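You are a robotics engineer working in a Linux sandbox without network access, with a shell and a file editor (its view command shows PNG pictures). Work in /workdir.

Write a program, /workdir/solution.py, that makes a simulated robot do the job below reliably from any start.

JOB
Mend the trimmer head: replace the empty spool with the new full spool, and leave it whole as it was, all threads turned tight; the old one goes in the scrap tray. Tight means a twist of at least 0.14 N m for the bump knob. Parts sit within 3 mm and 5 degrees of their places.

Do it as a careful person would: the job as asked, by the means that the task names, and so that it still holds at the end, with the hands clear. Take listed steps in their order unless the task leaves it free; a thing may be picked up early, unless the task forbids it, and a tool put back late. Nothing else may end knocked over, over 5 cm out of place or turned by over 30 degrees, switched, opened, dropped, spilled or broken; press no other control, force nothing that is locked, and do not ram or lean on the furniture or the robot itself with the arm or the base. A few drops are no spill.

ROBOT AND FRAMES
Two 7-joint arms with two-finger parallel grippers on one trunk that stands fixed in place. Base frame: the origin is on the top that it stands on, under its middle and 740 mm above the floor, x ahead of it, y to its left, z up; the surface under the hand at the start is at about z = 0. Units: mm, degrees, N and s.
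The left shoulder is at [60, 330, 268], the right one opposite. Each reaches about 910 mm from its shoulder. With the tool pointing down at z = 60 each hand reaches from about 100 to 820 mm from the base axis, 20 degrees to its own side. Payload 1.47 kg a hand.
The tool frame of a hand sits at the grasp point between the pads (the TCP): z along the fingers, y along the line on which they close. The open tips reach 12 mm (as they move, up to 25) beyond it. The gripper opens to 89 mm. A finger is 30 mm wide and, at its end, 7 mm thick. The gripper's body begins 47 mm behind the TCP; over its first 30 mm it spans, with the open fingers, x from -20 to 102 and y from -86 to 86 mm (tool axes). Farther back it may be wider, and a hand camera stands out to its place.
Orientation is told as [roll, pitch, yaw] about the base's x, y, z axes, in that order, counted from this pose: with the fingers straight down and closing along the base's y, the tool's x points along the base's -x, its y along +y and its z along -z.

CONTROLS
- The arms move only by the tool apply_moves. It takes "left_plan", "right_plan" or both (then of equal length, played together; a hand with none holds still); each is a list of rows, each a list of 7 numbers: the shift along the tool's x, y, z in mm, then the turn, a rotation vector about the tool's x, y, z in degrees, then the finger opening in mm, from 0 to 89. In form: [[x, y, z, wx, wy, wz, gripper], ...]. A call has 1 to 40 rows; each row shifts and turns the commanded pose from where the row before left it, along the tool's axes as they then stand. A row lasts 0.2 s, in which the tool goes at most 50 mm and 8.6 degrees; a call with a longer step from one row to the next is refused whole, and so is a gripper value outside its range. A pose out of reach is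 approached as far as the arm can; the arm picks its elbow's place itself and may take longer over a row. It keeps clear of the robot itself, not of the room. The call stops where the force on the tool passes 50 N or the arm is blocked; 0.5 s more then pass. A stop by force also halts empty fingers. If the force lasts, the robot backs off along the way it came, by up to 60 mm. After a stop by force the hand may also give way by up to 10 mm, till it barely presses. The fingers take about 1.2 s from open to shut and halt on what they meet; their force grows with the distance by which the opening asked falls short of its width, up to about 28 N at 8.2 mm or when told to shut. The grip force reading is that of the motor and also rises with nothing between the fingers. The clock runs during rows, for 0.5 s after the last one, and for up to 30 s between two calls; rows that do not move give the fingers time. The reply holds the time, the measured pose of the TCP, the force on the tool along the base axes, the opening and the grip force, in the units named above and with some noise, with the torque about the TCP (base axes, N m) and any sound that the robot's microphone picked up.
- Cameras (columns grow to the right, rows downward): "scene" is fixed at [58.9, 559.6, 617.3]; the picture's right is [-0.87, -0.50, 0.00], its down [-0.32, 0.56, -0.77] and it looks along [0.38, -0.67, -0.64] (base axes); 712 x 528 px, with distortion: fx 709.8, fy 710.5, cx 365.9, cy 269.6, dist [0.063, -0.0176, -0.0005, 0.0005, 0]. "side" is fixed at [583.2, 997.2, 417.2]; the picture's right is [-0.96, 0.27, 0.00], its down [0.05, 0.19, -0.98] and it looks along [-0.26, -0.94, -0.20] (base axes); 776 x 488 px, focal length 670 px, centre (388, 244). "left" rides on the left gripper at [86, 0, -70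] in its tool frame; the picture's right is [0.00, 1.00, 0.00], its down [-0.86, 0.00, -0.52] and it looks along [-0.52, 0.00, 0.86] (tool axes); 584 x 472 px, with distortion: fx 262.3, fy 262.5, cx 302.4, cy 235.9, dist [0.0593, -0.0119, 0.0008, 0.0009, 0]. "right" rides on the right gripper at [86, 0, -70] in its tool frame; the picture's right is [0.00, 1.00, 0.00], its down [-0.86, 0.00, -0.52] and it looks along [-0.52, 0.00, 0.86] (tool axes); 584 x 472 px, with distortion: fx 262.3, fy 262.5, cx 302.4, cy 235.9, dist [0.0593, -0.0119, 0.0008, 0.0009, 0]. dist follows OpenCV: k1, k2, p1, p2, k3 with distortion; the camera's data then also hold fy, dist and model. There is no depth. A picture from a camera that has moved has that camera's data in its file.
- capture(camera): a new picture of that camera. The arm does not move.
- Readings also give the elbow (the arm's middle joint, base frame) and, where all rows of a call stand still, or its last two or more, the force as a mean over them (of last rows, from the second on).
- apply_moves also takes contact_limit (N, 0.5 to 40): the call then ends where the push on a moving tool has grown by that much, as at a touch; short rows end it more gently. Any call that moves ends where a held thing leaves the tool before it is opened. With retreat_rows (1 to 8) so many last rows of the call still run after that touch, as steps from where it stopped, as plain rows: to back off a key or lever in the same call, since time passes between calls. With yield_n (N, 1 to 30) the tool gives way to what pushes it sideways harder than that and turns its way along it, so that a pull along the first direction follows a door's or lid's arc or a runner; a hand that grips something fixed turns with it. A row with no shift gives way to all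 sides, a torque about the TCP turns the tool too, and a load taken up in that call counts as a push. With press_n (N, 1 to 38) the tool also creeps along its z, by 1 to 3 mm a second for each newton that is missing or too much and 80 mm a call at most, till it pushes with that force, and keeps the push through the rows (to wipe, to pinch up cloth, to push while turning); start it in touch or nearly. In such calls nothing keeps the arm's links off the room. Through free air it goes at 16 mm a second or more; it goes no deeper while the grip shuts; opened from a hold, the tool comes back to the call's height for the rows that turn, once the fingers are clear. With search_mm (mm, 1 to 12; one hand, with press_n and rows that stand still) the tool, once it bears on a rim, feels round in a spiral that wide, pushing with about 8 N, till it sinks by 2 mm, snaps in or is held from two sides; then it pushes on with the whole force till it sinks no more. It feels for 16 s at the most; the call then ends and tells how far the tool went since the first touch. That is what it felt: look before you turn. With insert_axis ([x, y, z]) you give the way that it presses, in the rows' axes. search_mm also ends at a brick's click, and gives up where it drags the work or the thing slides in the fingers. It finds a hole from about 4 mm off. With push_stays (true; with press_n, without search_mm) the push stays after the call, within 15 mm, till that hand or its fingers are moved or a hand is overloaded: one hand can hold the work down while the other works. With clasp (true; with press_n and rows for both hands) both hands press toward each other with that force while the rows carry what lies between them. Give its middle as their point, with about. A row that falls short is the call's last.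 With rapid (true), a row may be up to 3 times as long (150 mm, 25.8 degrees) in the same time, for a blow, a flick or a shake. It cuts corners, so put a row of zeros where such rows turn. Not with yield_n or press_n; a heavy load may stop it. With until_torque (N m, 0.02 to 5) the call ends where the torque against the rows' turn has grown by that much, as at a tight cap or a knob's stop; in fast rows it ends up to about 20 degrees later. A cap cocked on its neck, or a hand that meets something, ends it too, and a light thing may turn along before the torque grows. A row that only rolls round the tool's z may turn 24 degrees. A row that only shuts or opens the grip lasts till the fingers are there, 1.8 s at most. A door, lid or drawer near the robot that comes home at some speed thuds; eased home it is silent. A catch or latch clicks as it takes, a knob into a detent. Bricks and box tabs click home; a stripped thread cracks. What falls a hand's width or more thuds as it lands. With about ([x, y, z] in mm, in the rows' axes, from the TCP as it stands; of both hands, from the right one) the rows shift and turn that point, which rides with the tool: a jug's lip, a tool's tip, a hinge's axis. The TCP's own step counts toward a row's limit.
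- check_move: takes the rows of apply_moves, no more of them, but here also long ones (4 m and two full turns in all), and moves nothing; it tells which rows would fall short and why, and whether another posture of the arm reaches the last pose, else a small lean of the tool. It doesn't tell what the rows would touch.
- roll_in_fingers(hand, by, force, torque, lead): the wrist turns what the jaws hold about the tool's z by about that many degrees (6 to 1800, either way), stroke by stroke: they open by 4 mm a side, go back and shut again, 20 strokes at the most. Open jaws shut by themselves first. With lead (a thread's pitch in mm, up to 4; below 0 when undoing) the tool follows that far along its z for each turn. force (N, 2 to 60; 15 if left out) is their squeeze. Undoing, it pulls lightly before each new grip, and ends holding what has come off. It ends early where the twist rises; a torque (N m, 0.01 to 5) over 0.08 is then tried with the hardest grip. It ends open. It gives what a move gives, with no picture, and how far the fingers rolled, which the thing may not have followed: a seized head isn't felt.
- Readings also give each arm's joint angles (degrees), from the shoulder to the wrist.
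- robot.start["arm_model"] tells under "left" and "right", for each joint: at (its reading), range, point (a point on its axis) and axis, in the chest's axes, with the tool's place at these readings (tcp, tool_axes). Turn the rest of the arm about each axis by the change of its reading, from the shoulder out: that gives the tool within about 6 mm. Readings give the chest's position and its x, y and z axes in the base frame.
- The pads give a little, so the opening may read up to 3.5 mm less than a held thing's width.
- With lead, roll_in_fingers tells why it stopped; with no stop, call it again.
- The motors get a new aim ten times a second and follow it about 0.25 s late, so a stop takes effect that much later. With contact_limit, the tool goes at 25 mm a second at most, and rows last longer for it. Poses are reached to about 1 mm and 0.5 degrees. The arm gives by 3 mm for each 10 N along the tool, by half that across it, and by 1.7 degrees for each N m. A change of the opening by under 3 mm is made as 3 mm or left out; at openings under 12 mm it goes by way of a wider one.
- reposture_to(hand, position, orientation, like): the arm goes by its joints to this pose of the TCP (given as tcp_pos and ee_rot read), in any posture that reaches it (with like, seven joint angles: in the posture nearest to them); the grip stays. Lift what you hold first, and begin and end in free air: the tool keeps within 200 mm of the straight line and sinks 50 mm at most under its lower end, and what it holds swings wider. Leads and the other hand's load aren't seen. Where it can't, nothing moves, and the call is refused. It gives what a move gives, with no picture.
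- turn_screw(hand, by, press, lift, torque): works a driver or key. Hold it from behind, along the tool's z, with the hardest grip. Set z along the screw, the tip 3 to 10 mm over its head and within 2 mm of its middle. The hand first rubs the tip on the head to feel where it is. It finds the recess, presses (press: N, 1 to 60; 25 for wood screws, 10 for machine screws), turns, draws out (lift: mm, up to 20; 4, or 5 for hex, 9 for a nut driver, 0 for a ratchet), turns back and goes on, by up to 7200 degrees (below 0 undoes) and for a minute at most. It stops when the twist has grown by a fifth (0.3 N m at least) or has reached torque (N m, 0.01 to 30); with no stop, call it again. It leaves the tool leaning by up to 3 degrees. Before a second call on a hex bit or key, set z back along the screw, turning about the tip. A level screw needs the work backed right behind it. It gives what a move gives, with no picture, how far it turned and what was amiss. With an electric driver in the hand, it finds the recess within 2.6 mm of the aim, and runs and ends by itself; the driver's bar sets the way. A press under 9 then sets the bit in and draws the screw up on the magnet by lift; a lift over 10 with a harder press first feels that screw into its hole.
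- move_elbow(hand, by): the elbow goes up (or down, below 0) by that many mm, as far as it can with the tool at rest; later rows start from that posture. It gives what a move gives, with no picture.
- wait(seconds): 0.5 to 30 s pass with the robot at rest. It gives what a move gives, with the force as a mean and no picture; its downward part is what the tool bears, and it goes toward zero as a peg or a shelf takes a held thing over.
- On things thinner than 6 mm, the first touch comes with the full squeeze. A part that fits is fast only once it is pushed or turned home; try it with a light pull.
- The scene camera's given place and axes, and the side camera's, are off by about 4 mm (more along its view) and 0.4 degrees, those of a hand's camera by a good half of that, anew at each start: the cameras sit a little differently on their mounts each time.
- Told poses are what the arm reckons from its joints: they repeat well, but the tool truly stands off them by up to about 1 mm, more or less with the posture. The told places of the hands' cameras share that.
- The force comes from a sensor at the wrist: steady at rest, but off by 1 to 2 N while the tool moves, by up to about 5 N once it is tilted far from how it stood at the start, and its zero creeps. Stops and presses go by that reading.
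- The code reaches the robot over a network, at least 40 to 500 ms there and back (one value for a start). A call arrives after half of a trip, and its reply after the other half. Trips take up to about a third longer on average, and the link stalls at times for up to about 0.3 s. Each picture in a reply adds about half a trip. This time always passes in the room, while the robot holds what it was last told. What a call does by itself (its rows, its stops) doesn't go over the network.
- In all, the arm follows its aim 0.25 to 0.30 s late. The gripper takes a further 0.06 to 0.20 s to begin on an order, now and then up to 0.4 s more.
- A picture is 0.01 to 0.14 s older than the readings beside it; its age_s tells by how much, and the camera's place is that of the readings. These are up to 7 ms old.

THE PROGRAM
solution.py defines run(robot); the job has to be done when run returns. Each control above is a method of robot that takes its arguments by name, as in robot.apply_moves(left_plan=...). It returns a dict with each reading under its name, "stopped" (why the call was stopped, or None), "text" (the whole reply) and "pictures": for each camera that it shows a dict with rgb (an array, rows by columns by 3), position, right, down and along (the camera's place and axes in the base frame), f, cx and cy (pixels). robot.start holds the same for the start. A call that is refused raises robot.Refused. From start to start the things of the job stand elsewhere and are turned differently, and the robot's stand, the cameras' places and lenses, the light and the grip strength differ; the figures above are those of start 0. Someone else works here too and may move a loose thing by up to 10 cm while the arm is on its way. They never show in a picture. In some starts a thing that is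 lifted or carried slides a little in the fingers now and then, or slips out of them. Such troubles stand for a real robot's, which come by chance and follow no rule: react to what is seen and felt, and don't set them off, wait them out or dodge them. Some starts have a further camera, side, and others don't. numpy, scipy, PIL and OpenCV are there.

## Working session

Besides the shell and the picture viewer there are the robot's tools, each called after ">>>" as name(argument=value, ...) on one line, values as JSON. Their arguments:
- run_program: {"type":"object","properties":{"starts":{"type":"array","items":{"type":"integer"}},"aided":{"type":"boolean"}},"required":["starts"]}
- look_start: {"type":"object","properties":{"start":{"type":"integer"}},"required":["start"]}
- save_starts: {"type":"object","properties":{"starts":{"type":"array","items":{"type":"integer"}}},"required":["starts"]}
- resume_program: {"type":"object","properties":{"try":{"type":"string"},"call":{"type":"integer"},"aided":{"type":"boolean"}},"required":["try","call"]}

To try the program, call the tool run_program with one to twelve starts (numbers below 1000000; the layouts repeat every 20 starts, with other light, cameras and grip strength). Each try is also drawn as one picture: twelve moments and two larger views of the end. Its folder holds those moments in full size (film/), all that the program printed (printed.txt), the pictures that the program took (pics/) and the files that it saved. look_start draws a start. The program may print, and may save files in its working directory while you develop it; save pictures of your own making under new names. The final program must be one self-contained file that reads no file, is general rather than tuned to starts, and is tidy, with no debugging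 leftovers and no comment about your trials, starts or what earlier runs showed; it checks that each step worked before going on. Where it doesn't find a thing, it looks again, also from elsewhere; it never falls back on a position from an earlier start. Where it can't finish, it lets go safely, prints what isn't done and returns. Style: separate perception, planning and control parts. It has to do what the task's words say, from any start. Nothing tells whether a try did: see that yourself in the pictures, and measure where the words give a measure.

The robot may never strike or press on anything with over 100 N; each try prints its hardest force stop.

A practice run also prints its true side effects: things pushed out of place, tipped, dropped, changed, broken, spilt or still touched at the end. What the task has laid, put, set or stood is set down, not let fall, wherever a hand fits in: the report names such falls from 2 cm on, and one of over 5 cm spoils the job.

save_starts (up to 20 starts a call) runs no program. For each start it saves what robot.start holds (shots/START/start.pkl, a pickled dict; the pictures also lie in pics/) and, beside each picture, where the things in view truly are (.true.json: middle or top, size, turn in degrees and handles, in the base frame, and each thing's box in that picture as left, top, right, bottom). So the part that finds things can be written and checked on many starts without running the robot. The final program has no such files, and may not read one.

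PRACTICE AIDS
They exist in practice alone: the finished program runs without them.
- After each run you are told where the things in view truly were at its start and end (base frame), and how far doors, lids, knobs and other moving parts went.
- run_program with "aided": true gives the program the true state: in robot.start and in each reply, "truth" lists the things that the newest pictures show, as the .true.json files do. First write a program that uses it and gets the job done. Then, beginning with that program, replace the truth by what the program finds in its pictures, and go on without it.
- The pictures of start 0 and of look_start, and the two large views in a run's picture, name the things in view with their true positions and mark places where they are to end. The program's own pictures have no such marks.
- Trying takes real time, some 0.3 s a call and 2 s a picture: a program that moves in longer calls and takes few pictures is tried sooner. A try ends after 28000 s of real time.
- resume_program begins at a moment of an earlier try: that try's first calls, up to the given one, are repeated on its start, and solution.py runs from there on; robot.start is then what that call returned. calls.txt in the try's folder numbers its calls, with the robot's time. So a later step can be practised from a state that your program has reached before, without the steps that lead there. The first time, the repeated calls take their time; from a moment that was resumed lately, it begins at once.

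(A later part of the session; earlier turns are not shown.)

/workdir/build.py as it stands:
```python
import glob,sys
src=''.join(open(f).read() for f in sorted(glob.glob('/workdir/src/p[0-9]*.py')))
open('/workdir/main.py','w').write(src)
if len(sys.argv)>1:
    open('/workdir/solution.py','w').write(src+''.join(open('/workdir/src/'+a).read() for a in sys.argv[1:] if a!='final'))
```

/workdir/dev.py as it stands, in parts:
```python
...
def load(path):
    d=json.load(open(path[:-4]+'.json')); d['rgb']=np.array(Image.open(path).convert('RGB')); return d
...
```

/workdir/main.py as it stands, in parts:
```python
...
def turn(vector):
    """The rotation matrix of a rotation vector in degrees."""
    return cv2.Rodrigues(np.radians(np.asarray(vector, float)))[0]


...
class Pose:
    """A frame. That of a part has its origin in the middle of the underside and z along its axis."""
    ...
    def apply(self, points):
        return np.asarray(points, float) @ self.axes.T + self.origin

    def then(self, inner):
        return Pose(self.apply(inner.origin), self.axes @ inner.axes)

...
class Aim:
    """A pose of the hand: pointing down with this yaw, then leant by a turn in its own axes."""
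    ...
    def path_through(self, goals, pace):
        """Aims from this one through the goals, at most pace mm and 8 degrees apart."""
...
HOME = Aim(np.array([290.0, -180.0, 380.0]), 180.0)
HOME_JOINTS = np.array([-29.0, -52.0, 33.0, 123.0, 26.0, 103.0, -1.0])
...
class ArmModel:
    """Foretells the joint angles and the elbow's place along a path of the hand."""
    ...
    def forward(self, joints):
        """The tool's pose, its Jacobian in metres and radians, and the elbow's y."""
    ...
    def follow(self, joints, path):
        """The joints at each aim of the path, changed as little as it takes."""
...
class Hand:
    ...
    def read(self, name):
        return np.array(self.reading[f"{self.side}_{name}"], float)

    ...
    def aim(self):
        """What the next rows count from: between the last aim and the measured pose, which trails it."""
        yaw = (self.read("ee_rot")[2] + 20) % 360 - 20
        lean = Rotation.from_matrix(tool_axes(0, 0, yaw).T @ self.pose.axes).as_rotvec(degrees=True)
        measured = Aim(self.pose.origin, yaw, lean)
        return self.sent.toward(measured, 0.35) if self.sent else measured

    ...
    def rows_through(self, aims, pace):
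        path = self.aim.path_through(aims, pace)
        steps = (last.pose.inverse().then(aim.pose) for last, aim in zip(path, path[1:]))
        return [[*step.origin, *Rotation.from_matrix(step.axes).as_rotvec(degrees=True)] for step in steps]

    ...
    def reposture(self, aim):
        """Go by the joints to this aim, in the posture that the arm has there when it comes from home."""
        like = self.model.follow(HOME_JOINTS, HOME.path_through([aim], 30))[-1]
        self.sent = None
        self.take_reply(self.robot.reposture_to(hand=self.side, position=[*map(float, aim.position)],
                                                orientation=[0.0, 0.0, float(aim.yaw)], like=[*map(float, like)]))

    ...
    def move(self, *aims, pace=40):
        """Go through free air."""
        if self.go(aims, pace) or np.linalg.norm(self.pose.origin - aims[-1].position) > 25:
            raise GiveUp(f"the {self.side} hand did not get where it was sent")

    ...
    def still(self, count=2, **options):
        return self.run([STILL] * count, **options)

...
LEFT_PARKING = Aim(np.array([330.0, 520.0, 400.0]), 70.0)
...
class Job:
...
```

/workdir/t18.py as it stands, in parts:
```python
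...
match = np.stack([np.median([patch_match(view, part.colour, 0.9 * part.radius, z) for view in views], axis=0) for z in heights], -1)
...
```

```bash
cd /workdir && for s in 114 142; do echo == $s; tail -22 runs/024_start$s/log.txt | grep -v -E "^# (held|   cand)" | cut -c1-330; done; python3 ev.py 024 | cut -c1-400
```

```text
== 114
# seen spool cover [257.9 -50.6  67.6] ax[0. 0.] o0.99 f1.00 s1.00
# STEP screw the knob tight
199 apply t323.8 r1 [258.0, -50.0, 180.0] [0.1, -0.1, 160.0] F[0.6, 0.4, 0.1] Tz0.0 w66.8 ey-310  
200 check every row is in reach
201 apply t326.3 r4 [151.8, 74.5, 179.9] [0.0, -0.1, 160.0] F[0.5, 0.0, 0.2] Tz-0.01 w66.8 ey-289  
202 captu pic22 
203 check every row is in reach
204 apply t328.1 r2 [151.7, 74.4, 180.0] [0.0, -0.1, 175.1] F[0.7, 0.2, 0.5] Tz0.0 w66.8 ey-293  
205 apply t334.4 r24 [151.5, 74.8, 59.7] [-0.1, 0.0, 175.0] F[0.9, 0.2, -0.1] Tz-0.01 w66.8 ey-261 {'contact_limit': 5.0} 
206 captu pic23 
207 apply t335.6 r1 [150.7, 75.3, 60.7] [0.0, 0.0, 175.0] F[0.6, -0.1, 0.3] Tz0.0 w66.8 ey-261  
208 apply t337.7 r7 [151.0, 75.1, 24.9] [0.0, -0.1, 175.0] F[0.6, 0.3, 0.4] Tz0.0 w66.8 ey-240 {'contact_limit': 5.0} 
209 apply t339.7 r1 [151.0, 74.9, 25.0] [-0.1, 0.0, 175.0] F[0.8, 0.0, 0.7] Tz0.0 w48.3 ey-240  
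210 apply t341.9 r7 [151.4, 75.4, 37.5] [-0.1, 0.0, 175.0] F[0.6, -0.1, -0.4] Tz-0.01 w48.3 ey-247 {'contact_limit': 20} 
211 apply t344.6 r10 [150.9, 75.7, 178.8] [0.3, 0.3, 175.1] F[0.7, 0.2, -0.2] Tz-0.01 w48.3 ey-326  
212 apply t347.3 r6 [228.1, -3.4, 232.3] [-0.4, 0.3, 164.1] F[0.4, 0.4, -0.2] Tz-0.01 w48.3 ey-426  ['the right forearm leant on something, up to 49 N', 'hardest press of base, trunk or arm so far: 37 N', 'stops so far: 1', 'stopped in row 6 (right hand): the arm was blocked (upper arm on something outside); the commanded pose i
213 check every row is in reach
214 apply t349.4 r2 [234.9, -2.3, 239.2] [-0.8, 0.8, 163.7] F[0.6, 0.1, -0.6] Tz0.0 w48.3 ey-426  ['the right forearm leant on something, up to 75 N', 'hardest press of base, trunk or arm so far: 53 N', 'stops so far: 2', 'stopped in row 2 (right hand): the arm was blocked (forearm on something outside); the commanded pose is no
215 apply t358.1 r40 [236.1, -1.7, 159.4] [-0.8, 0.8, 163.7] F[0.7, 0.3, -0.2] Tz0.0 w48.3 ey-404 {'contact_limit': 5.0} ['hardest press of base, trunk or arm so far: 53 N', 'stops so far: 2']
216 apply t363.4 r40 [237.1, -2.1, 118.0] [-0.7, 0.8, 163.7] F[1.0, -0.4, 1.6] Tz0.01 w48.3 ey-380 {'contact_limit': 5.0} ['hardest press of base, trunk or arm so far: 53 N', 'stops so far: 2', "stopped in row 23 (right hand): the force on the tool changed by as much as was asked; the commanded pose now lies on the row's line, a
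217 apply t364.9 r1 [237.4, -0.9, 117.9] [-0.6, 0.8, 163.7] F[0.6, 0.2, 0.1] Tz0.0 w66.5 ey-379  ['hardest press of base, trunk or arm so far: 53 N', 'stops so far: 2']
218 apply t367.3 r8 [237.3, -1.7, 329.8] [-0.7, 0.8, 163.7] F[0.7, 0.0, -0.2] Tz0.0 w66.5 ey-423  ['hardest press of base, trunk or arm so far: 53 N', 'stops so far: 2']
== 142
110 apply t184.9 r9 [207.0, -150.4, 101.8] [0.1, -0.1, 159.9] F[-0.1, -0.2, 0.2] Tz0.0 w70.5 ey-272 {'contact_limit': 5.0} 
111 apply t186.9 r1 [207.1, -150.1, 102.0] [0.1, 0.0, 159.9] F[0.0, -0.3, 0.3] Tz0.0 w53.6 ey-272  
112 apply t188.8 r6 [207.1, -150.8, 113.7] [0.1, 0.0, 159.9] F[0.0, -0.3, -0.6] Tz-0.02 w53.6 ey-274 {'contact_limit': 20} ['heard: pop']
113 apply t190.6 r5 [207.2, -150.9, 180.5] [0.0, -0.1, 159.9] F[-0.1, -0.1, -0.6] Tz-0.01 w53.6 ey-271  
114 check every row is in reach
115 apply t194.4 r12 [136.8, 141.7, 180.4] [0.0, 0.3, 69.7] F[-0.2, -0.2, -0.4] Tz0.0 w53.6 ey-199  
116 captu pic8 
# hold spool cover [ 0.3  0.  34. ] ax[ 0. -0.] was [ 0.3 -0.  34. ] ax[ 0. -0.]
# free 320 0
117 apply t201.1 r28 [136.9, 140.8, 39.7] [-0.2, -0.1, 69.8] F[0.0, -0.2, -0.4] Tz0.0 w53.6 ey-166 {'contact_limit': 5.0} 
118 apply t203.0 r10 [137.2, 141.0, 34.1] [-0.1, -0.1, 69.8] F[-0.3, 0.0, 0.4] Tz-0.02 w53.6 ey-163 {'contact_limit': 3.5} ["stopped in row 6 (right hand): the force on the tool changed by as much as was asked; the commanded pose now lies on the row's line, as far along as the tool got"]
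119 apply t204.3 r1 [137.3, 141.0, 34.0] [-0.1, -0.1, 69.8] F[0.0, -0.2, 0.0] Tz-0.01 w70.9 ey-163  
120 apply t206.0 r5 [137.2, 141.2, 180.3] [-0.1, -0.3, 69.8] F[-0.3, -0.2, -0.2] Tz-0.01 w70.9 ey-222  
121 check every row is in reach
122 apply t209.3 r12 [136.0, 140.2, 179.8] [0.3, -0.1, 160.3] F[0.0, -0.1, -0.3] Tz-0.01 w70.9 ey-243  
123 captu pic9 
# STEP scrap the empty spool
124 apply t210.9 r1 [136.1, 140.4, 179.9] [0.3, 0.0, 160.2] F[0.2, -0.3, -0.3] Tz-0.01 w59.5 ey-243  
125 apply t214.6 r11 [198.7, -103.1, 240.5] [0.1, 0.0, 160.4] F[0.4, -0.4, 0.0] Tz-0.02 w59.5 ey-527  ['the right upper arm leant on something, up to 156 N', 'hardest press of base, trunk or arm so far: 152 N', 'stops so far: 1', 'stopped in row 11 (right hand): the arm was blocked (upper arm on something outside); the commanded
126 apply t215.9 r1 [198.5, -103.4, 240.6] [0.1, 0.0, 160.4] F[0.1, -0.4, 0.0] Tz-0.02 w77.6 ey-528  ['hardest press of base, trunk or arm so far: 152 N', 'stops so far: 1']
127 apply t217.2 r3 [197.9, -103.1, 330.1] [0.0, 0.0, 160.4] F[0.1, -0.3, -0.1] Tz-0.01 w77.6 ey-512  ['hardest press of base, trunk or arm so far: 152 N', 'stops so far: 1']
024_start112 hold bump knob [-2.2  0.  27.7] ax[-0.2  0. ] was [ 1.   0.  24.7] ax[-0.2  0. ]
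024_start113 
024_start114 212 apply t347.3 r6 [228.1, -3.4, 232.3] [-0.4, 0.3, 164.1]  OUT OF REACH; 214 apply t349.4 r2 [234.9, -2.3, 239.2] [-0.8, 0.8, 163.7]  OUT OF REACH
024_start115 133 repos; 215 repos; above 2.60 in screw the knob tight
024_start116 109 repos; above 4.90 in put in the full spool; 210 repos; above 3.10 in screw the knob tight
024_start117 217 repos; above 2.90 in screw the knob tight
024_start118 
024_start119 
024_start120 above 7.30 in put in the full spool
024_start121 hold spool cover [ 0.2  0.  38.9] ax[-0.1  0. ] was [ 0.2 -0.  33.6] ax[-0.1  0. ]; 203 repos; above 3.10 in screw the knob tight
024_start122 206 repos; twist 0.96 67.60
024_start142 125 apply t214.6 r11 [198.7, -103.1, 240.5] [0.1, 0.0, 160.4 OUT OF REACH
```

View /workdir/runs/024_start142/film.png

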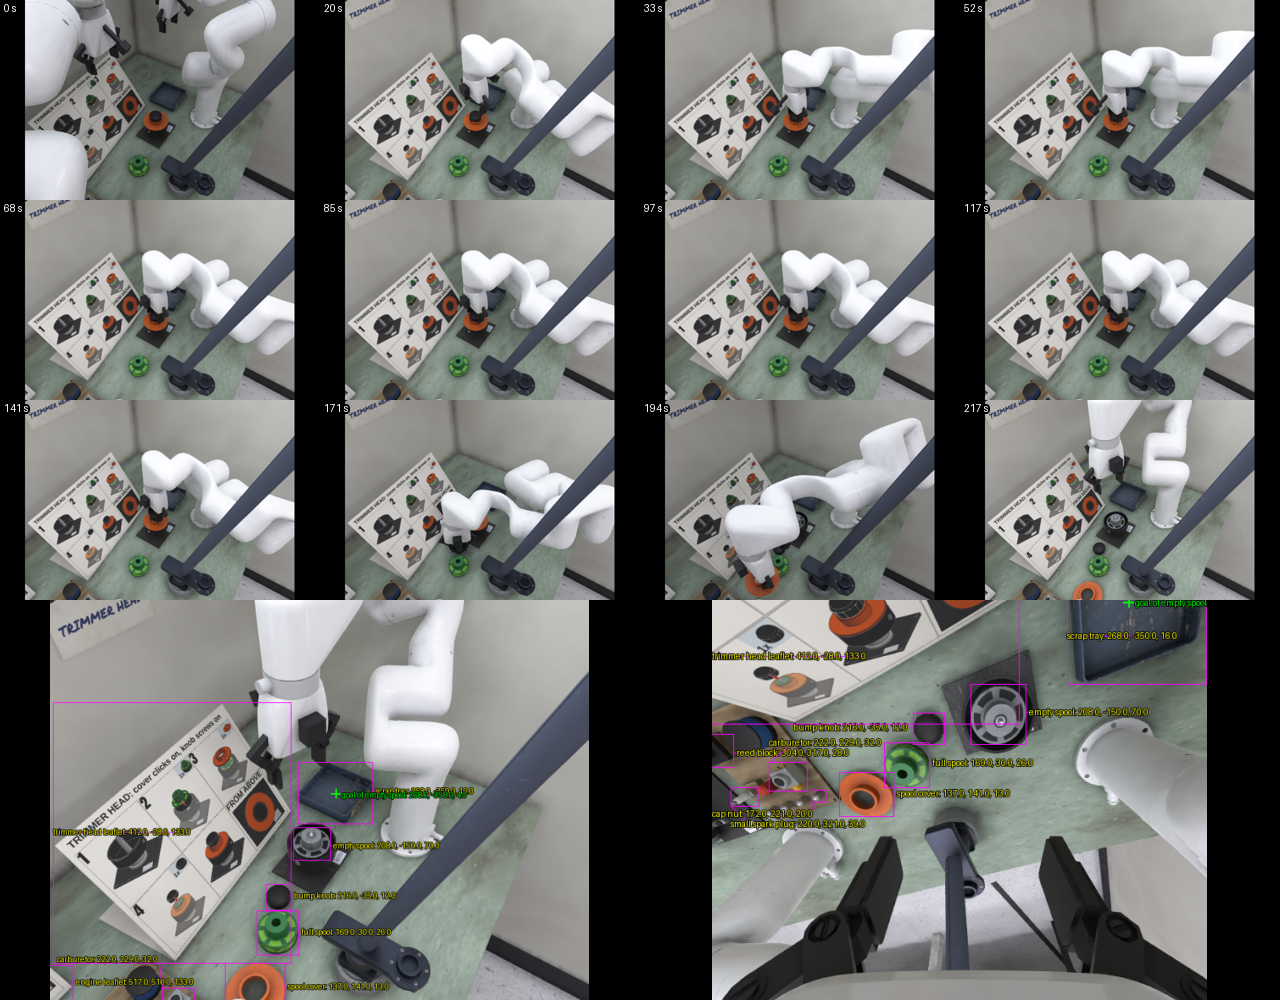

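```bash
cd /workdir && cat > t20.py <<'EOF'
from offrun import *
st=pickle.load(open(sorted(glob.glob('shots/*/start.pkl'))[0],'rb'))
M=ArmModel(st,'right'); print(M.limits.T)
def elbow(j):
    link = Pose(np.zeros(3), np.eye(3))
    for n,(point, axis, angle) in enumerate(zip(M.points, M.axes, j - M.zero)):
        if n==3: return link.apply(point)
        r = turn(axis * angle); link = link.then(Pose(point - r @ point, r))
def canon(a): return M.follow(HOME_JOINTS,HOME.path_through([a],30))[-1]
A=lambda x,y,z,yaw: Aim(np.array([x,y,z],float),float(yaw))
if __name__=='__main__':
    for p in ((208,-50),(308,-50),(208,-150),(308,-150),(268,-250),(286,-350),(368,-350),(136,140),(136,60),(86,112),(376,200),(216,-35)):
        print(p,*[f"z{z}y{yaw}:{elbow(canon(A(*p,z,yaw)))[[0,1]].round().astype(int)}" for z in (40,180,250) for yaw in (70,160,250)])
    print(canon(A(208,-50,180,160)),canon(A(136,140,180,70)),canon(A(286,-350,60,120)))
EOF
python3 t20.py; grep -h " repos" runs/024*/log.txt | grep -v "^2 " | cut -c1-120; grep -h -B1 " repos" runs/024_start116/log.txt | cut -c1-120
```

```text
[[-175. -116. -175.   -3. -175.  -95. -175.]
 [ 175.  118.  175.  181.  175.  178.  175.]]
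(208, -50) z40y70:[-195 -178] z40y160:[-184 -191] z40y250:[ -87 -233] z180y70:[-161 -131] z180y160:[-187 -195] z180y250:[-146 -282] z250y70:[-136 -107] z250y160:[-175 -187] z250y250:[-147 -286]
(308, -50) z40y70:[-115  -93] z40y160:[ -79 -124] z40y250:[  38 -215] z180y70:[-101  -87] z180y160:[-105 -153] z180y250:[ -51 -249] z250y70:[-83 -81] z250y160:[-101 -158] z250y250:[ -64 -256]
(208, -150) z40y70:[-208 -208] z40y160:[-200 -228] z40y250:[-109 -288] z180y70:[-155 -129] z180y160:[-203 -214] z180y250:[-182 -322] z250y70:[-127  -99] z250y160:[-189 -198] z250y250:[-180 -318]
(308, -150) z40y70:[-112  -94] z40y160:[ -68 -149] z40y250:[  28 -261] z180y70:[-98 -85] z180y160:[-118 -168] z180y250:[ -89 -270] z250y70:[-78 -78] z250y160:[-115 -170] z250y250:[-100 -275]
(268, -250) z40y70:[-132 -109] z40y160:[ -97 -185] z40y250:[ -46 -283] z180y70:[-102  -84] z180y160:[-153 -181] z180y250:[-154 -295] z250y70:[-76 -74] z250y160:[-144 -177] z250y250:[-155 -297]
(286, -350) z40y70:[-12 -86] z40y160:[  -9 -214] z40y250:[ -11 -289] z180y70:[-35 -73] z180y160:[-101 -175] z180y250:[-129 -280] z250y70:[-23 -76] z250y160:[-103 -177] z250y250:[-136 -288]
(368, -350) z40y70:[  80 -111] z40y160:[  82 -268] z40y250:[  80 -313] z180y70:[ 26 -97] z180y160:[ -17 -202] z180y250:[ -32 -282] z250y70:[  25 -101] z250y160:[ -31 -200] z250y250:[ -51 -283]
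(136, 140) z40y70:[-174 -148] z40y160:[-172 -151] z40y250:[-126 -159] z180y70:[-154 -123] z180y160:[-162 -155] z180y250:[-120 -198] z250y70:[-136 -109] z250y160:[-148 -152] z250y250:[-110 -208]
(136, 60) z40y70:[-199 -192] z40y160:[-201 -197] z40y250:[-146 -207] z180y70:[-173 -147] z180y160:[-194 -193] z180y250:[-152 -252] z250y70:[-154 -123] z250y160:[-181 -184] z250y250:[-146 -258]
(86, 112) z40y70:[-198 -194] z40y160:[-205 -198] z40y250:[-168 -201] z180y70:[-177 -152] z180y160:[-195 -190] z180y250:[-161 -235] z250y70:[-160 -130] z250y160:[-182 -180] z250y250:[-151 -240]
(376, 200) z40y70:[ 24 -38] z40y160:[ 39 -48] z40y250:[ 73 -68] z180y70:[ 38 -48] z180y160:[ 46 -69] z180y250:[ 73 -98] z250y70:[ 59 -57] z250y160:[ 63 -79] z250y250:[  83 -109]
(216, -35) z40y70:[-187 -165] z40y160:[-174 -178] z40y250:[ -75 -221] z180y70:[-156 -126] z180y160:[-178 -187] z180y250:[-133 -271] z250y70:[-133 -104] z250y160:[-167 -181] z250y250:[-135 -277]
[-19.1 -75.5  61.5 145.   58.4  93.4  31.2] [-34.8 -92.7  64.7 113.2  82.2 114.3 140.9] [-49.9 -47.6  60.  172.8  54.8  51.5  18.1]
133 repos t219.7 r0 [208.9, -99.8, 249.8] [-0.1, 0.2, 159.9] F[0.0, 0.1, -0.2] Tz0.01 w59.6 ey-207 {'position': [208.490
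215 repos t339.7 r0 [208.6, -100.4, 249.9] [0.0, -0.1, 160.1] F[0.2, 0.0, -0.8] Tz0.0 w48.4 ey-206 {'position': [208.490
109 repos t175.4 r0 [258.2, -50.2, 249.6] [0.1, 0.1, 160.0] F[-0.2, 0.1, 0.0] Tz0.0 w70.4 ey-180 {'position': [258.03241
210 repos t326.0 r0 [258.4, -49.6, 250.2] [-0.1, -0.1, 159.9] F[0.1, -0.2, -0.1] Tz0.0 w48.3 ey-180 {'position': [258.03
217 repos t346.8 r0 [258.4, -49.1, 249.7] [-0.1, -0.1, 159.9] F[0.3, -0.5, 0.0] Tz0.0 w48.4 ey-180 {'position': [257.978
203 repos t368.3 r0 [257.1, -49.7, 250.5] [0.0, 0.0, 160.0] F[-0.4, 0.3, -0.3] Tz0.0 w48.4 ey-181 {'position': [257.6256
206 repos t356.7 r0 [207.4, -150.1, 250.2] [-0.2, -0.1, 160.2] F[0.0, -0.4, -0.2] Tz0.0 w48.4 ey-196 {'position': [207.7
1 apply t3.2 r13 [329.7, 520.2, 399.0] [0.0, 0.2, 69.8] F[0.2, -0.3, -0.3] Tz0.01 w88.8 ey381  ['head pan, tilt: [-9.6, 
2 repos t7.3 r0 [289.9, -179.6, 379.9] [-0.1, -0.2, -179.9] F[-0.1, -0.2, 0.0] Tz0.0 w88.8 ey-209 {'position': [290.0, -
--
108 apply t173.7 r8 [258.3, -50.0, 250.3] [-0.1, -0.1, 160.1] F[-0.5, 0.5, 0.0] Tz0.0 w70.4 ey-343  ['head pan, tilt: [-
109 repos t175.4 r0 [258.2, -50.2, 249.6] [0.1, 0.1, 160.0] F[-0.2, 0.1, 0.0] Tz0.0 w70.4 ey-180 {'position': [258.03241
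--
209 apply t324.5 r8 [257.8, -50.3, 249.8] [0.0, 0.0, 160.1] F[0.2, 0.2, -0.3] Tz0.0 w48.3 ey-307  ['head pan, tilt: [-9.
210 repos t326.0 r0 [258.4, -49.6, 250.2] [-0.1, -0.1, 159.9] F[0.1, -0.2, -0.1] Tz0.0 w48.3 ey-180 {'position': [258.03
```

```bash
cd /workdir && cat > ey.py <<'EOF'
"""least elbow y over (head_y - 330) by step"""
import sys,glob,re
for f in sorted(sum((glob.glob(f'runs/{a}_*/log.txt') for a in sys.argv[1:]),[])):
    out={}; step=''; hy=None; E=[]
    for l in open(f):
        if l.startswith('# STEP'): step=l[7:].strip(); out[step]=[]
        if l.startswith('# head'): hy=float(l.split('[')[1].split()[1])
        m=re.search(r' ey(-\d+)',l)
        if m: out[step].append(int(m.group(1)))
    print(f.split('/')[1][:3]+f.split('start')[1][:-8].rjust(4),round(hy),[min(v)-round(hy)+330 for v in out.values() if v], 'swivels',sum(' repos ' in l for l in open(f))-1,end=' | ' )
    print()
EOF
python3 ey.py 023 024; grep " apply" runs/024_start114/log.txt | awk '{gsub(/[\[\],]/,""); for(i=1;i<=NF;i++) if($i ~ /^ey/) e=$i; printf "%d:%d,%d,%d y%d %s; ", $1,$5,$6,$7,$10,e}' | tr ';' '\n' | awk 'NR>4 && NR<100 && NR%4==0 || NR>=92 && NR%3==0' | tr '\n' ';'
```

```text
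023 100 -100 [222, 196, 165, 194, 206, 193, 191, 103] swivels 0 | 
023 101 -50 [172, 137, 115, 136, 148, 119, 110, 84] swivels 1 | 
023 102 -150 [271, 177, 194, 115] swivels 0 | 
023 103 -50 [175, 136, 117, 153, 146, 95, 74, 80] swivels 1 | 
023 104 -50 [172, 108, 142, 146, 75, 48, 72, 63] swivels 2 | 
023 105 -99 [220, 196, 204, 182, 162, 167, 159, 111] swivels 0 | 
023 106 -50 [169, 138, 118, 79, 84, 82, 83, 71] swivels 1 | 
023 107 -150 [271, 237, 267, 299, 272, 284, 244, 177] swivels 0 | 
023 108 -50 [175, 137, 119, 140, 119, 106, 100, 90] swivels 1 | 
023 109 -50 [174, 160, 148, 199, 192, 147, 189, 106] swivels 0 | 
023 110 -50 [172, 156, 144, 111, 134, 190, 107, 100] swivels 0 | 
023 111 -100 [222, 196, 151, 151, 148, 161, 153, 96] swivels 0 | 
024 112 -100 [221, 173, 183, 222, 175, 90, 90, 85] swivels 0 | 
024 113 -150 [272, 241, 267, 275, 281, 276, 234, 172] swivels 0 | 
024 114 -51 [172, 136, 100, 77, 80, 67, 67, -45] swivels 0 | 
024 115 -100 [222, 138, 176, 157, 35, 108, 89, 73] swivels 2 | 
024 116 -50 [171, 137, 117, 37, 131, 108, 96, 73] swivels 2 | 
024 117 -49 [168, 135, 117, 107, 100, 93, 87, 76] swivels 1 | 
024 118 -50 [171, 135, 115, 116, 136, 128, 98, 69] swivels 0 | 
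024 119 -50 [171, 155, 148, 131, 119, 122, 116, 72] swivels 0 | 
024 120 -100 [222, 196, 168, 194, 208, 193, 191, 104] swivels 0 | 
024 121 -50 [171, 137, 114, 133, 145, 116, 106, 84] swivels 1 | 
024 122 -150 [271, 170, 198, 210, 113, 107, 90, 90] swivels 1 | 
024 142 -150 [271, 170, 197, 206, -48] swivels 0 | 
 19:257,-50,179 y70 ey-160; 23:257,-50,123 y70 ey-164; 27:257,-50,123 y70 ey-164; 31:258,-51,124 y70 ey-162; 35:257,-50,124 y-109 ey-256; 39:258,-49,124 y-109 ey-255; 43:258,-50,123 y70 ey-161; 47:257,-50,123 y70 ey-160; 51:258,-49,123 y69 ey-159; 55:258,-50,123 y-109 ey-253; 59:257,-50,124 y-109 ey-251; 63:258,-50,125 y69 ey-158; 67:258,-49,123 y-109 ey-250; 71:258,-49,123 y70 ey-161; 75:257,-50,123 y-109 ey-255; 79:257,-51,123 y70 ey-161; 83:258,-50,121 y-109 ey-254; 87:258,-50,124 y-109 ey-254; 91:258,-51,125 y69 ey-159; 95:258,-50,136 y-109 ey-255; 101:151,75,23 y85 ey-185; 107:152,76,179 y159 ey-281; 108:258,-50,179 y159 ey-301; 111:258,-49,144 y160 ey-295; 114:257,-49,113 y160 ey-290; 119:296,108,39 y160 ey-244; 122:295,108,180 y160 ey-280; 127:257,-50,180 y159 ey-300; 130:258,-51,96 y159 ey-284; 133:257,-50,180 y159 ey-301; 138:316,-244,58 y120 ey-281; 142:316,-244,179 y120 ey-271; 148:174,154,88 y160 ey-171; 155:190,240,180 y70 ey-118; 159:191,239,52 y69 ey-95; 162:190,239,180 y69 ey-125; 166:258,-50,103 y160 ey-297; 169:258,-50,180 y160 ey-314; 175:296,107,179 y160 ey-274; 181:295,107,32 y160 ey-234; 184:296,106,179 y160 ey-274; 188:258,-50,108 y160 ey-295; 191:258,-50,97 y160 ey-292; 194:257,-50,104 y160 ey-295; 199:258,-50,180 y160 ey-310; 205:151,74,59 y175 ey-261; 209:151,74,25 y175 ey-240; 212:228,-3,232 y164 ey-426; 216:237,-2,118 y163 ey-380; ;
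```

```bash
cd /workdir && cat > t21.py <<'EOF'
from t20 import *
import re,itertools
# model against the logs
for d in ('024_start114','024_start142','023_start104'):
    j=None; out=[]
    for l in open(f'runs/{d}/log.txt'):
        m=re.match(r'(\d+) (apply|repos) t\S+ r\d+ (\[.*?\]) (\[.*?\]) .* ey(-\d+)',l)
        if not m: continue
        p,r=eval(m[3]),eval(m[4]); a=A(*p,(r[2]+20)%360-20)
        if m[2]=='repos': j=canon(a)
        elif j is not None: j=M.follow(j,last.path_through([a],30))[-1]
        if j is None: continue
        last=a; out.append((int(m[1]),int(m[5]),int(m[5])-round(elbow(j)[1])))
    print(d,out[::12],out[-8:-3])
# from the home-side posture at A to B
rng=np.random.default_rng(0); worst=[]; sag=[]
for hx,hy in itertools.product((208,258,308),(-50,-150)):
    P=[(hx,hy),(hx+70,hy-200),(136,140),(136,60),(90,112),(376,200),(216,-35),(190,240),(400,0)]
    r=[]
    for p,q in itertools.permutations(P,2):
        if P[0] not in (p,q): continue
        for ya,yb in itertools.product((70,160,250),repeat=2):
            a,b=A(*p,180,ya),A(*q,180,yb); J=M.follow(canon(a),a.path_through([b],30))
            r.append((round(min(elbow(j)[1] for j in J)-hy+330),p,ya,q,yb,bool(np.all((J>M.limits[:,0]+2)&(J<M.limits[:,1]-2)))))
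    r.sort(); print((hx,hy),r[:3],'<40:',sum(x[0]<40 for x in r),'limit',sum(not x[-1] for x in r),len(r))
EOF
python3 t21.py
```

```text
[[-175. -116. -175.   -3. -175.  -95. -175.]
 [ 175.  118.  175.  181.  175.  178.  175.]]
024_start114 [(2, -209, -2), (24, -260, -51), (36, -162, -26), (48, -160, -26), (60, -251, -58), (72, -161, -31), (84, -160, -31), (96, -261, -70), (112, -286, -149), (128, -294, -154), (144, -211, -91), (163, -313, -174), (182, -236, -161), (196, -311, -169), (214, -426, -279)] [(210, -247, -72), (211, -326, -151), (212, -426, -274), (214, -426, -279), (215, -404, -258)]
024_start142 [(2, -209, -2), (24, -283, -19), (36, -181, -10), (48, -179, -11), (60, -273, -24), (72, -177, -12), (84, -183, -19), (96, -277, -41), (112, -274, -88)] [(118, -163, -17), (119, -163, -17), (120, -222, -111), (122, -243, -129), (124, -243, -129)]
023_start104 [(2, -208, -2), (24, -238, -2), (36, -175, -1), (48, -174, -2), (60, -230, -5), (72, -172, -4), (84, -170, -2), (96, -233, -12), (113, -217, -22), (129, -284, -88), (147, -120, -48), (161, -325, -112), (179, -303, -112), (195, -97, -44), (211, -261, -12), (223, -301, -58), (235, -296, -59), (247, -210, -35), (259, -295, -66), (271, -215, -41), (283, -211, -40)] [(286, -209, -38), (287, -209, -38), (288, -208, -38), (289, -208, -38), (291, -211, -48)]
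(208, -50) [(-50, (400, 0), 250, (208, -50), 250, False), (66, (376, 200), 250, (208, -50), 250, True), (68, (278, -250), 250, (208, -50), 250, True)] <40: 1 limit 1 144
(208, -150) [(-93, (400, 0), 250, (208, -150), 250, False), (137, (376, 200), 250, (208, -150), 250, True), (140, (278, -350), 250, (208, -150), 250, True)] <40: 1 limit 1 144
(258, -50) [(-13, (400, 0), 250, (258, -50), 250, True), (92, (328, -250), 250, (258, -50), 250, True), (97, (376, 200), 250, (258, -50), 250, True)] <40: 1 limit 0 144
(258, -150) [(166, (400, 0), 250, (258, -150), 250, True), (170, (328, -350), 250, (258, -150), 250, True), (178, (258, -150), 250, (90, 112), 250, True)] <40: 0 limit 0 144
(308, -50) [(-62, (400, 0), 250, (308, -50), 250, False), (98, (308, -50), 250, (216, -35), 250, True), (105, (378, -250), 250, (308, -50), 250, True)] <40: 1 limit 1 144
(308, -150) [(154, (400, 0), 250, (308, -150), 250, True), (157, (308, -150), 250, (400, 0), 250, True), (191, (308, -150), 250, (90, 112), 250, True)] <40: 0 limit 0 144
```

```bash
cd /workdir && cat > src/probe.py <<'EOF'

def note(*a): pass
def run(robot):
    import pickle
    job = Job(robot); hand = job.hand
    job.left.move(LEFT_PARKING); hand.reposture(HOME)
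    A = lambda x, y, z, yaw: Aim(np.array([x, y, z], float), float(yaw))
    log = []
    def leg(goal, pace, chunk):
        rows = hand.rows_through([goal], pace)
        for i in range(0, len(rows), chunk):
            before = (hand.read("joint angles"), hand.read("elbow"), hand.aim)
            hand.run(rows[i:i + chunk])
            log.append(dict(j0=before[0], e0=before[1], a0=(before[2].position, before[2].yaw), j1=hand.read("joint angles"), e1=hand.read("elbow"),
                            a1=(hand.aim.position, hand.aim.yaw), n=len(rows[i:i + chunk]), text=hand.reading["text"][-300:]))
    hand.move(A(258, -50, 180, 160))
    for chunk in (2, 40):
        hand.reposture(A(258, -50, 200, 160))
        for goal, pace in ((A(258, -50, 180, 160), 30), (A(152, 76, 180, 85), 30), (A(152, 76, 60, 85), 5), (A(152, 76, 180, 85), 30), (A(152, 76, 180, 160), 30),
                           (A(152, 76, 60, 160), 30), (A(152, 76, 180, 160), 5), (A(297, 108, 180, 160), 30), (A(297, 108, 60, 160), 15), (A(297, 108, 180, 160), 15),
                           (A(280, 30, 180, 160), 30)):
            leg(goal, pace, chunk if pace > 5 else chunk * 4)
        before = hand.read("joint angles"); hand.still(10); print("still", hand.read("joint angles") - before)
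    pickle.dump((log, {k: v for k, v in robot.start.items() if k != "pictures"}), open("probe.pkl", "wb"))
EOF
python3 build.py probe.py
```

```text
(no output)
```

>>> run_program(starts=[14], aided=true)

```text
start 14: the program ran to its end; ended at 92 s after 54 calls; force stops 0; side effects: none; picture: runs/025_start14/film.png
truly, at the start (base frame, mm): full spool middle [174.0, 155.0, 26.0], turned 158.0 degrees; spool cover middle [258.0, -50.0, 81.0], turned -90.0 degrees; bump knob middle [258.0, -50.0, 108.0], turned -90.0 degrees; scrap top [318.0, -250.0, 4.0], turned -90.0 degrees; trimmer head leaflet middle [529.0, 6.0, 133.0], turned -92.0 degrees; scrap tray middle [318.0, -250.0, 16.0], turned -90.0 degrees; air filter pod middle [354.0, 335.0, 28.0], turned -90.0 degrees; carburetor middle [272.0, 329.0, 32.0], turned -90.0 degrees; plug cap middle [270.0, 377.0, 30.0], turned -90.0 degrees; reed block middle [354.0, 417.0, 28.0], turned -90.0 degrees
truly, at the end (base frame, mm): full spool middle [174.0, 155.0, 26.0], turned 158.0 degrees; spool cover middle [258.0, -50.0, 81.0], turned -90.0 degrees; bump knob middle [258.0, -50.0, 108.0], turned -90.0 degrees; scrap top [318.0, -250.0, 4.0], turned -90.0 degrees; trimmer head leaflet middle [529.0, 6.0, 133.0], turned -92.0 degrees; scrap tray middle [318.0, -250.0, 16.0], turned -90.0 degrees; carburetor middle [272.0, 329.0, 32.0], turned -90.0 degrees; cap nut middle [222.0, 321.0, 20.0], turned -90.0 degrees; air filter pod middle [354.0, 335.0, 28.0], turned -90.0 degrees; cap nut middle [222.0, 357.0, 20.0], turned -90.0 degrees; plug cap middle [270.0, 377.0, 30.0], turned -90.0 degrees; reed block middle [354.0, 417.0, 28.0], turned -90.0 degrees; finned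 head middle [393.0, 535.0, 12.0], turned 0.0 degrees; engine leaflet middle [567.0, 610.0, 133.0], turned -90.0 degrees; cap nut middle [222.0, 393.0, 20.0], turned -90.0 degrees; cap nut middle [222.0, 429.0, 20.0], turned -90.0 degrees
still [-0.1  0.   0.  -0.1  0.   0.2  0.1]
still [-0.3  0.1  0.3 -0.2 -0.1  0.3  0.1]
```

```bash
cd /workdir && cat > t22.py <<'EOF'
from t20 import *
log,st=pickle.load(open('runs/025_start14/probe.pkl','rb'))
import t20; M=t20.M=ArmModel(st,'right')
for e in log:
    a0,a1=Aim(*e['a0']),Aim(*e['a1'])
    j=M.follow(e['j0'],a0.path_through([a1],10))[-1]
    _,J,_=M.forward(e['j1']); n=np.linalg.svd(J)[2][-1]; n*=np.sign(n[0])
    print(e['n'],a1.position.round().astype(int),round(a1.yaw),e['j1'].round().astype(int),e['e1'].round().astype(int),'model',t20.elbow(j).round().astype(int),'null',round((e['j1']-j)@n,1))
EOF
python3 t22.py
```

```text
[[-175. -116. -175.   -3. -175.  -95. -175.]
 [ 175.  118.  175.  181.  175.  178.  175.]]
1 [258 -50 180] 160 [-25 -63  65 141  54  84  29] [-148 -180  419] model [-148 -179  418] null 0.5
2 [236 -25 180] 145 [-24 -68  66 139  58  88  47] [-160 -179  399] model [-160 -179  400] null -0.2
2 [215   1 179] 130 [-23 -71  67 137  60  90  66] [-169 -179  384] model [-168 -178  383] null 0.9
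2 [195  25 179] 115 [-22 -73  68 134  62  93  85] [-175 -180  373] model [-174 -177  370] null 1.6
2 [173  51 179] 100 [-20 -68  71 131  61  89 106] [-173 -194  393] model [-179 -178  360] null 11.3
2 [152  75 179] 85 [-18 -64  74 128  60  86 127] [-169 -204  411] model [-178 -190  380] null 11.1
8 [152  76 140] 85 [-17 -59  80 131  60  77 128] [-162 -209  425] model [-172 -200  401] null 8.7
8 [153  76 100] 85 [-18 -55  88 133  61  68 128] [-150 -207  440] model [-163 -200  416] null 9.1
8 [152  76  61] 85 [-22 -48  97 135  61  58 129] [-128 -199  458] model [-149 -193  430] null -11.3
2 [153  76 121] 85 [-15 -47  85 133  54  65 133] [-129 -224  472] model [-129 -223  471] null 0.4
2 [152  76 181] 85 [-11 -46  76 129  47  72 136] [-129 -241  480] model [-129 -240  479] null 0.4
2 [152  76 180] 100 [-10 -43  76 130  44  70 123] [-118 -247  492] model [-118 -246  491] null 0.3
2 [152  76 180] 115 [ -9 -39  76 130  42  68 110] [-105 -253  503] model [-106 -253  503] null 0.3
2 [152  76 180] 130 [ -7 -36  76 130  39  66  97] [ -94 -259  512] model [ -92 -260  514] null -1.0
2 [152  76 180] 145 [ -6 -32  75 131  35  64  84] [ -80 -265  522] model [ -81 -265  522] null 0.3
2 [152  76 179] 160 [ -3 -29  74 131  32  62  72] [ -66 -272  531] model [ -67 -272  531] null 0.4
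2 [152  76 120] 160 [-13 -26  88 135  34  51  72] [ -52 -250  532] model [ -51 -251  533] null -0.5
2 [152  76  60] 160 [-28 -28 106 137  41  43  68] [ -47 -215  521] model [ -47 -215  521] null -0.1
8 [152  76  99] 160 [-18 -25  94 136  35  47  71] [ -46 -240  531] model [ -45 -241  532] null 0.6
8 [152  76 137] 160 [-10 -26  84 134  32  54  72] [ -53 -258  534] model [ -52 -259  535] null -0.3
8 [152  76 176] 160 [ -3 -28  75 132  31  61  72] [ -62 -272  533] model [ -62 -272  533] null 0.0
1 [152  76 180] 160 [ -3 -28  74 131  31  61  72] [ -63 -273  533] model [ -63 -273  533] null 0.0
2 [210  89 181] 160 [-19 -21  84 126  25  59  71] [ -18 -248  543] model [ -20 -247  542] null 0.5
2 [268 102 181] 160 [-42 -21 100 118  25  60  66] [  10 -215  538] model [   8 -214  537] null -0.4
1 [297 109 180] 160 [-52 -24 106 114  27  62  62] [  17 -193  529] model [  17 -193  529] null 0.4
2 [298 108 154] 160 [-54 -27 109 116  30  59  60] [  15 -182  522] model [  15 -182  522] null 0.5
2 [298 108 127] 160 [-57 -29 112 117  33  56  58] [  12 -169  514] model [  13 -169  514] null 0.4
2 [298 108 101] 160 [-59 -32 115 118  37  53  56] [  11 -156  505] model [  12 -157  505] null 0.4
2 [298 108  75] 160 [-62 -35 119 119  40  50  54] [  11 -143  495] model [  13 -144  495] null 0.4
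1 [298 107  61] 160 [-63 -36 121 119  42  49  53] [  12 -137  489] model [  12 -137  489] null 0.2
2 [297 108  91] 160 [-60 -32 117 119  37  51  55] [  13 -153  503] model [  10 -151  501] null -1.7
2 [297 107 120] 160 [-57 -30 113 118  34  55  58] [  12 -167  513] model [  13 -168  513] null 0.6
2 [296 108 151] 160 [-54 -27 108 116  31  58  60] [  11 -180  521] model [  13 -180  521] null 0.5
2 [296 108 180] 160 [-50 -25 104 114  28  62  62] [  12 -192  528] model [  13 -192  528] null 0.5
2 [285  56 180] 160 [-29 -18  85 126  21  58  64] [  12 -243  549] model [   8 -240  547] null 1.8
1 [281  30 180] 160 [-18 -21  73 131  24  58  60] [  -9 -254  547] model [  -9 -254  547] null 0.3
1 [258 -51 179] 160 [-25 -63  65 142  54  83  29] [-147 -180  421] model [-148 -180  419] null 0.6
10 [151  76 180] 85 [-18 -64  74 127  59  86 127] [-168 -204  411] model [-181 -173  343] null 23.8
25 [152  77  60] 85 [-22 -48  97 135  61  58 130] [-128 -199  458] model [-175 -184  378] null -29.9
4 [153  75 180] 85 [-11 -46  76 130  47  72 135] [-128 -241  481] model [-129 -239  479] null 0.7
10 [152  76 179] 160 [ -4 -28  74 131  32  62  72] [ -64 -271  532] model [ -66 -272  532] null 0.0
4 [153  76  61] 160 [-28 -28 106 137  41  43  67] [ -48 -215  520] model [ -45 -216  522] null 1.1
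24 [152  76 181] 160 [ -3 -29  74 131  32  61  73] [ -65 -274  532] model [ -63 -274  533] null -0.7
5 [296 108 180] 160 [-52 -24 106 114  27  61  62] [  17 -194  529] model [  15 -192  528] null -0.6
9 [298 108  60] 160 [-63 -36 121 119  42  49  53] [  11 -136  489] model [  15 -138  491] null 1.9
8 [296 108 181] 160 [-51 -25 105 114  28  62  61] [  13 -192  527] model [  13 -191  527] null -0.3
3 [280  29 179] 160 [-18 -20  72 131  23  58  61] [  -7 -256  549] model [ -12 -252  546] null 3.1
```

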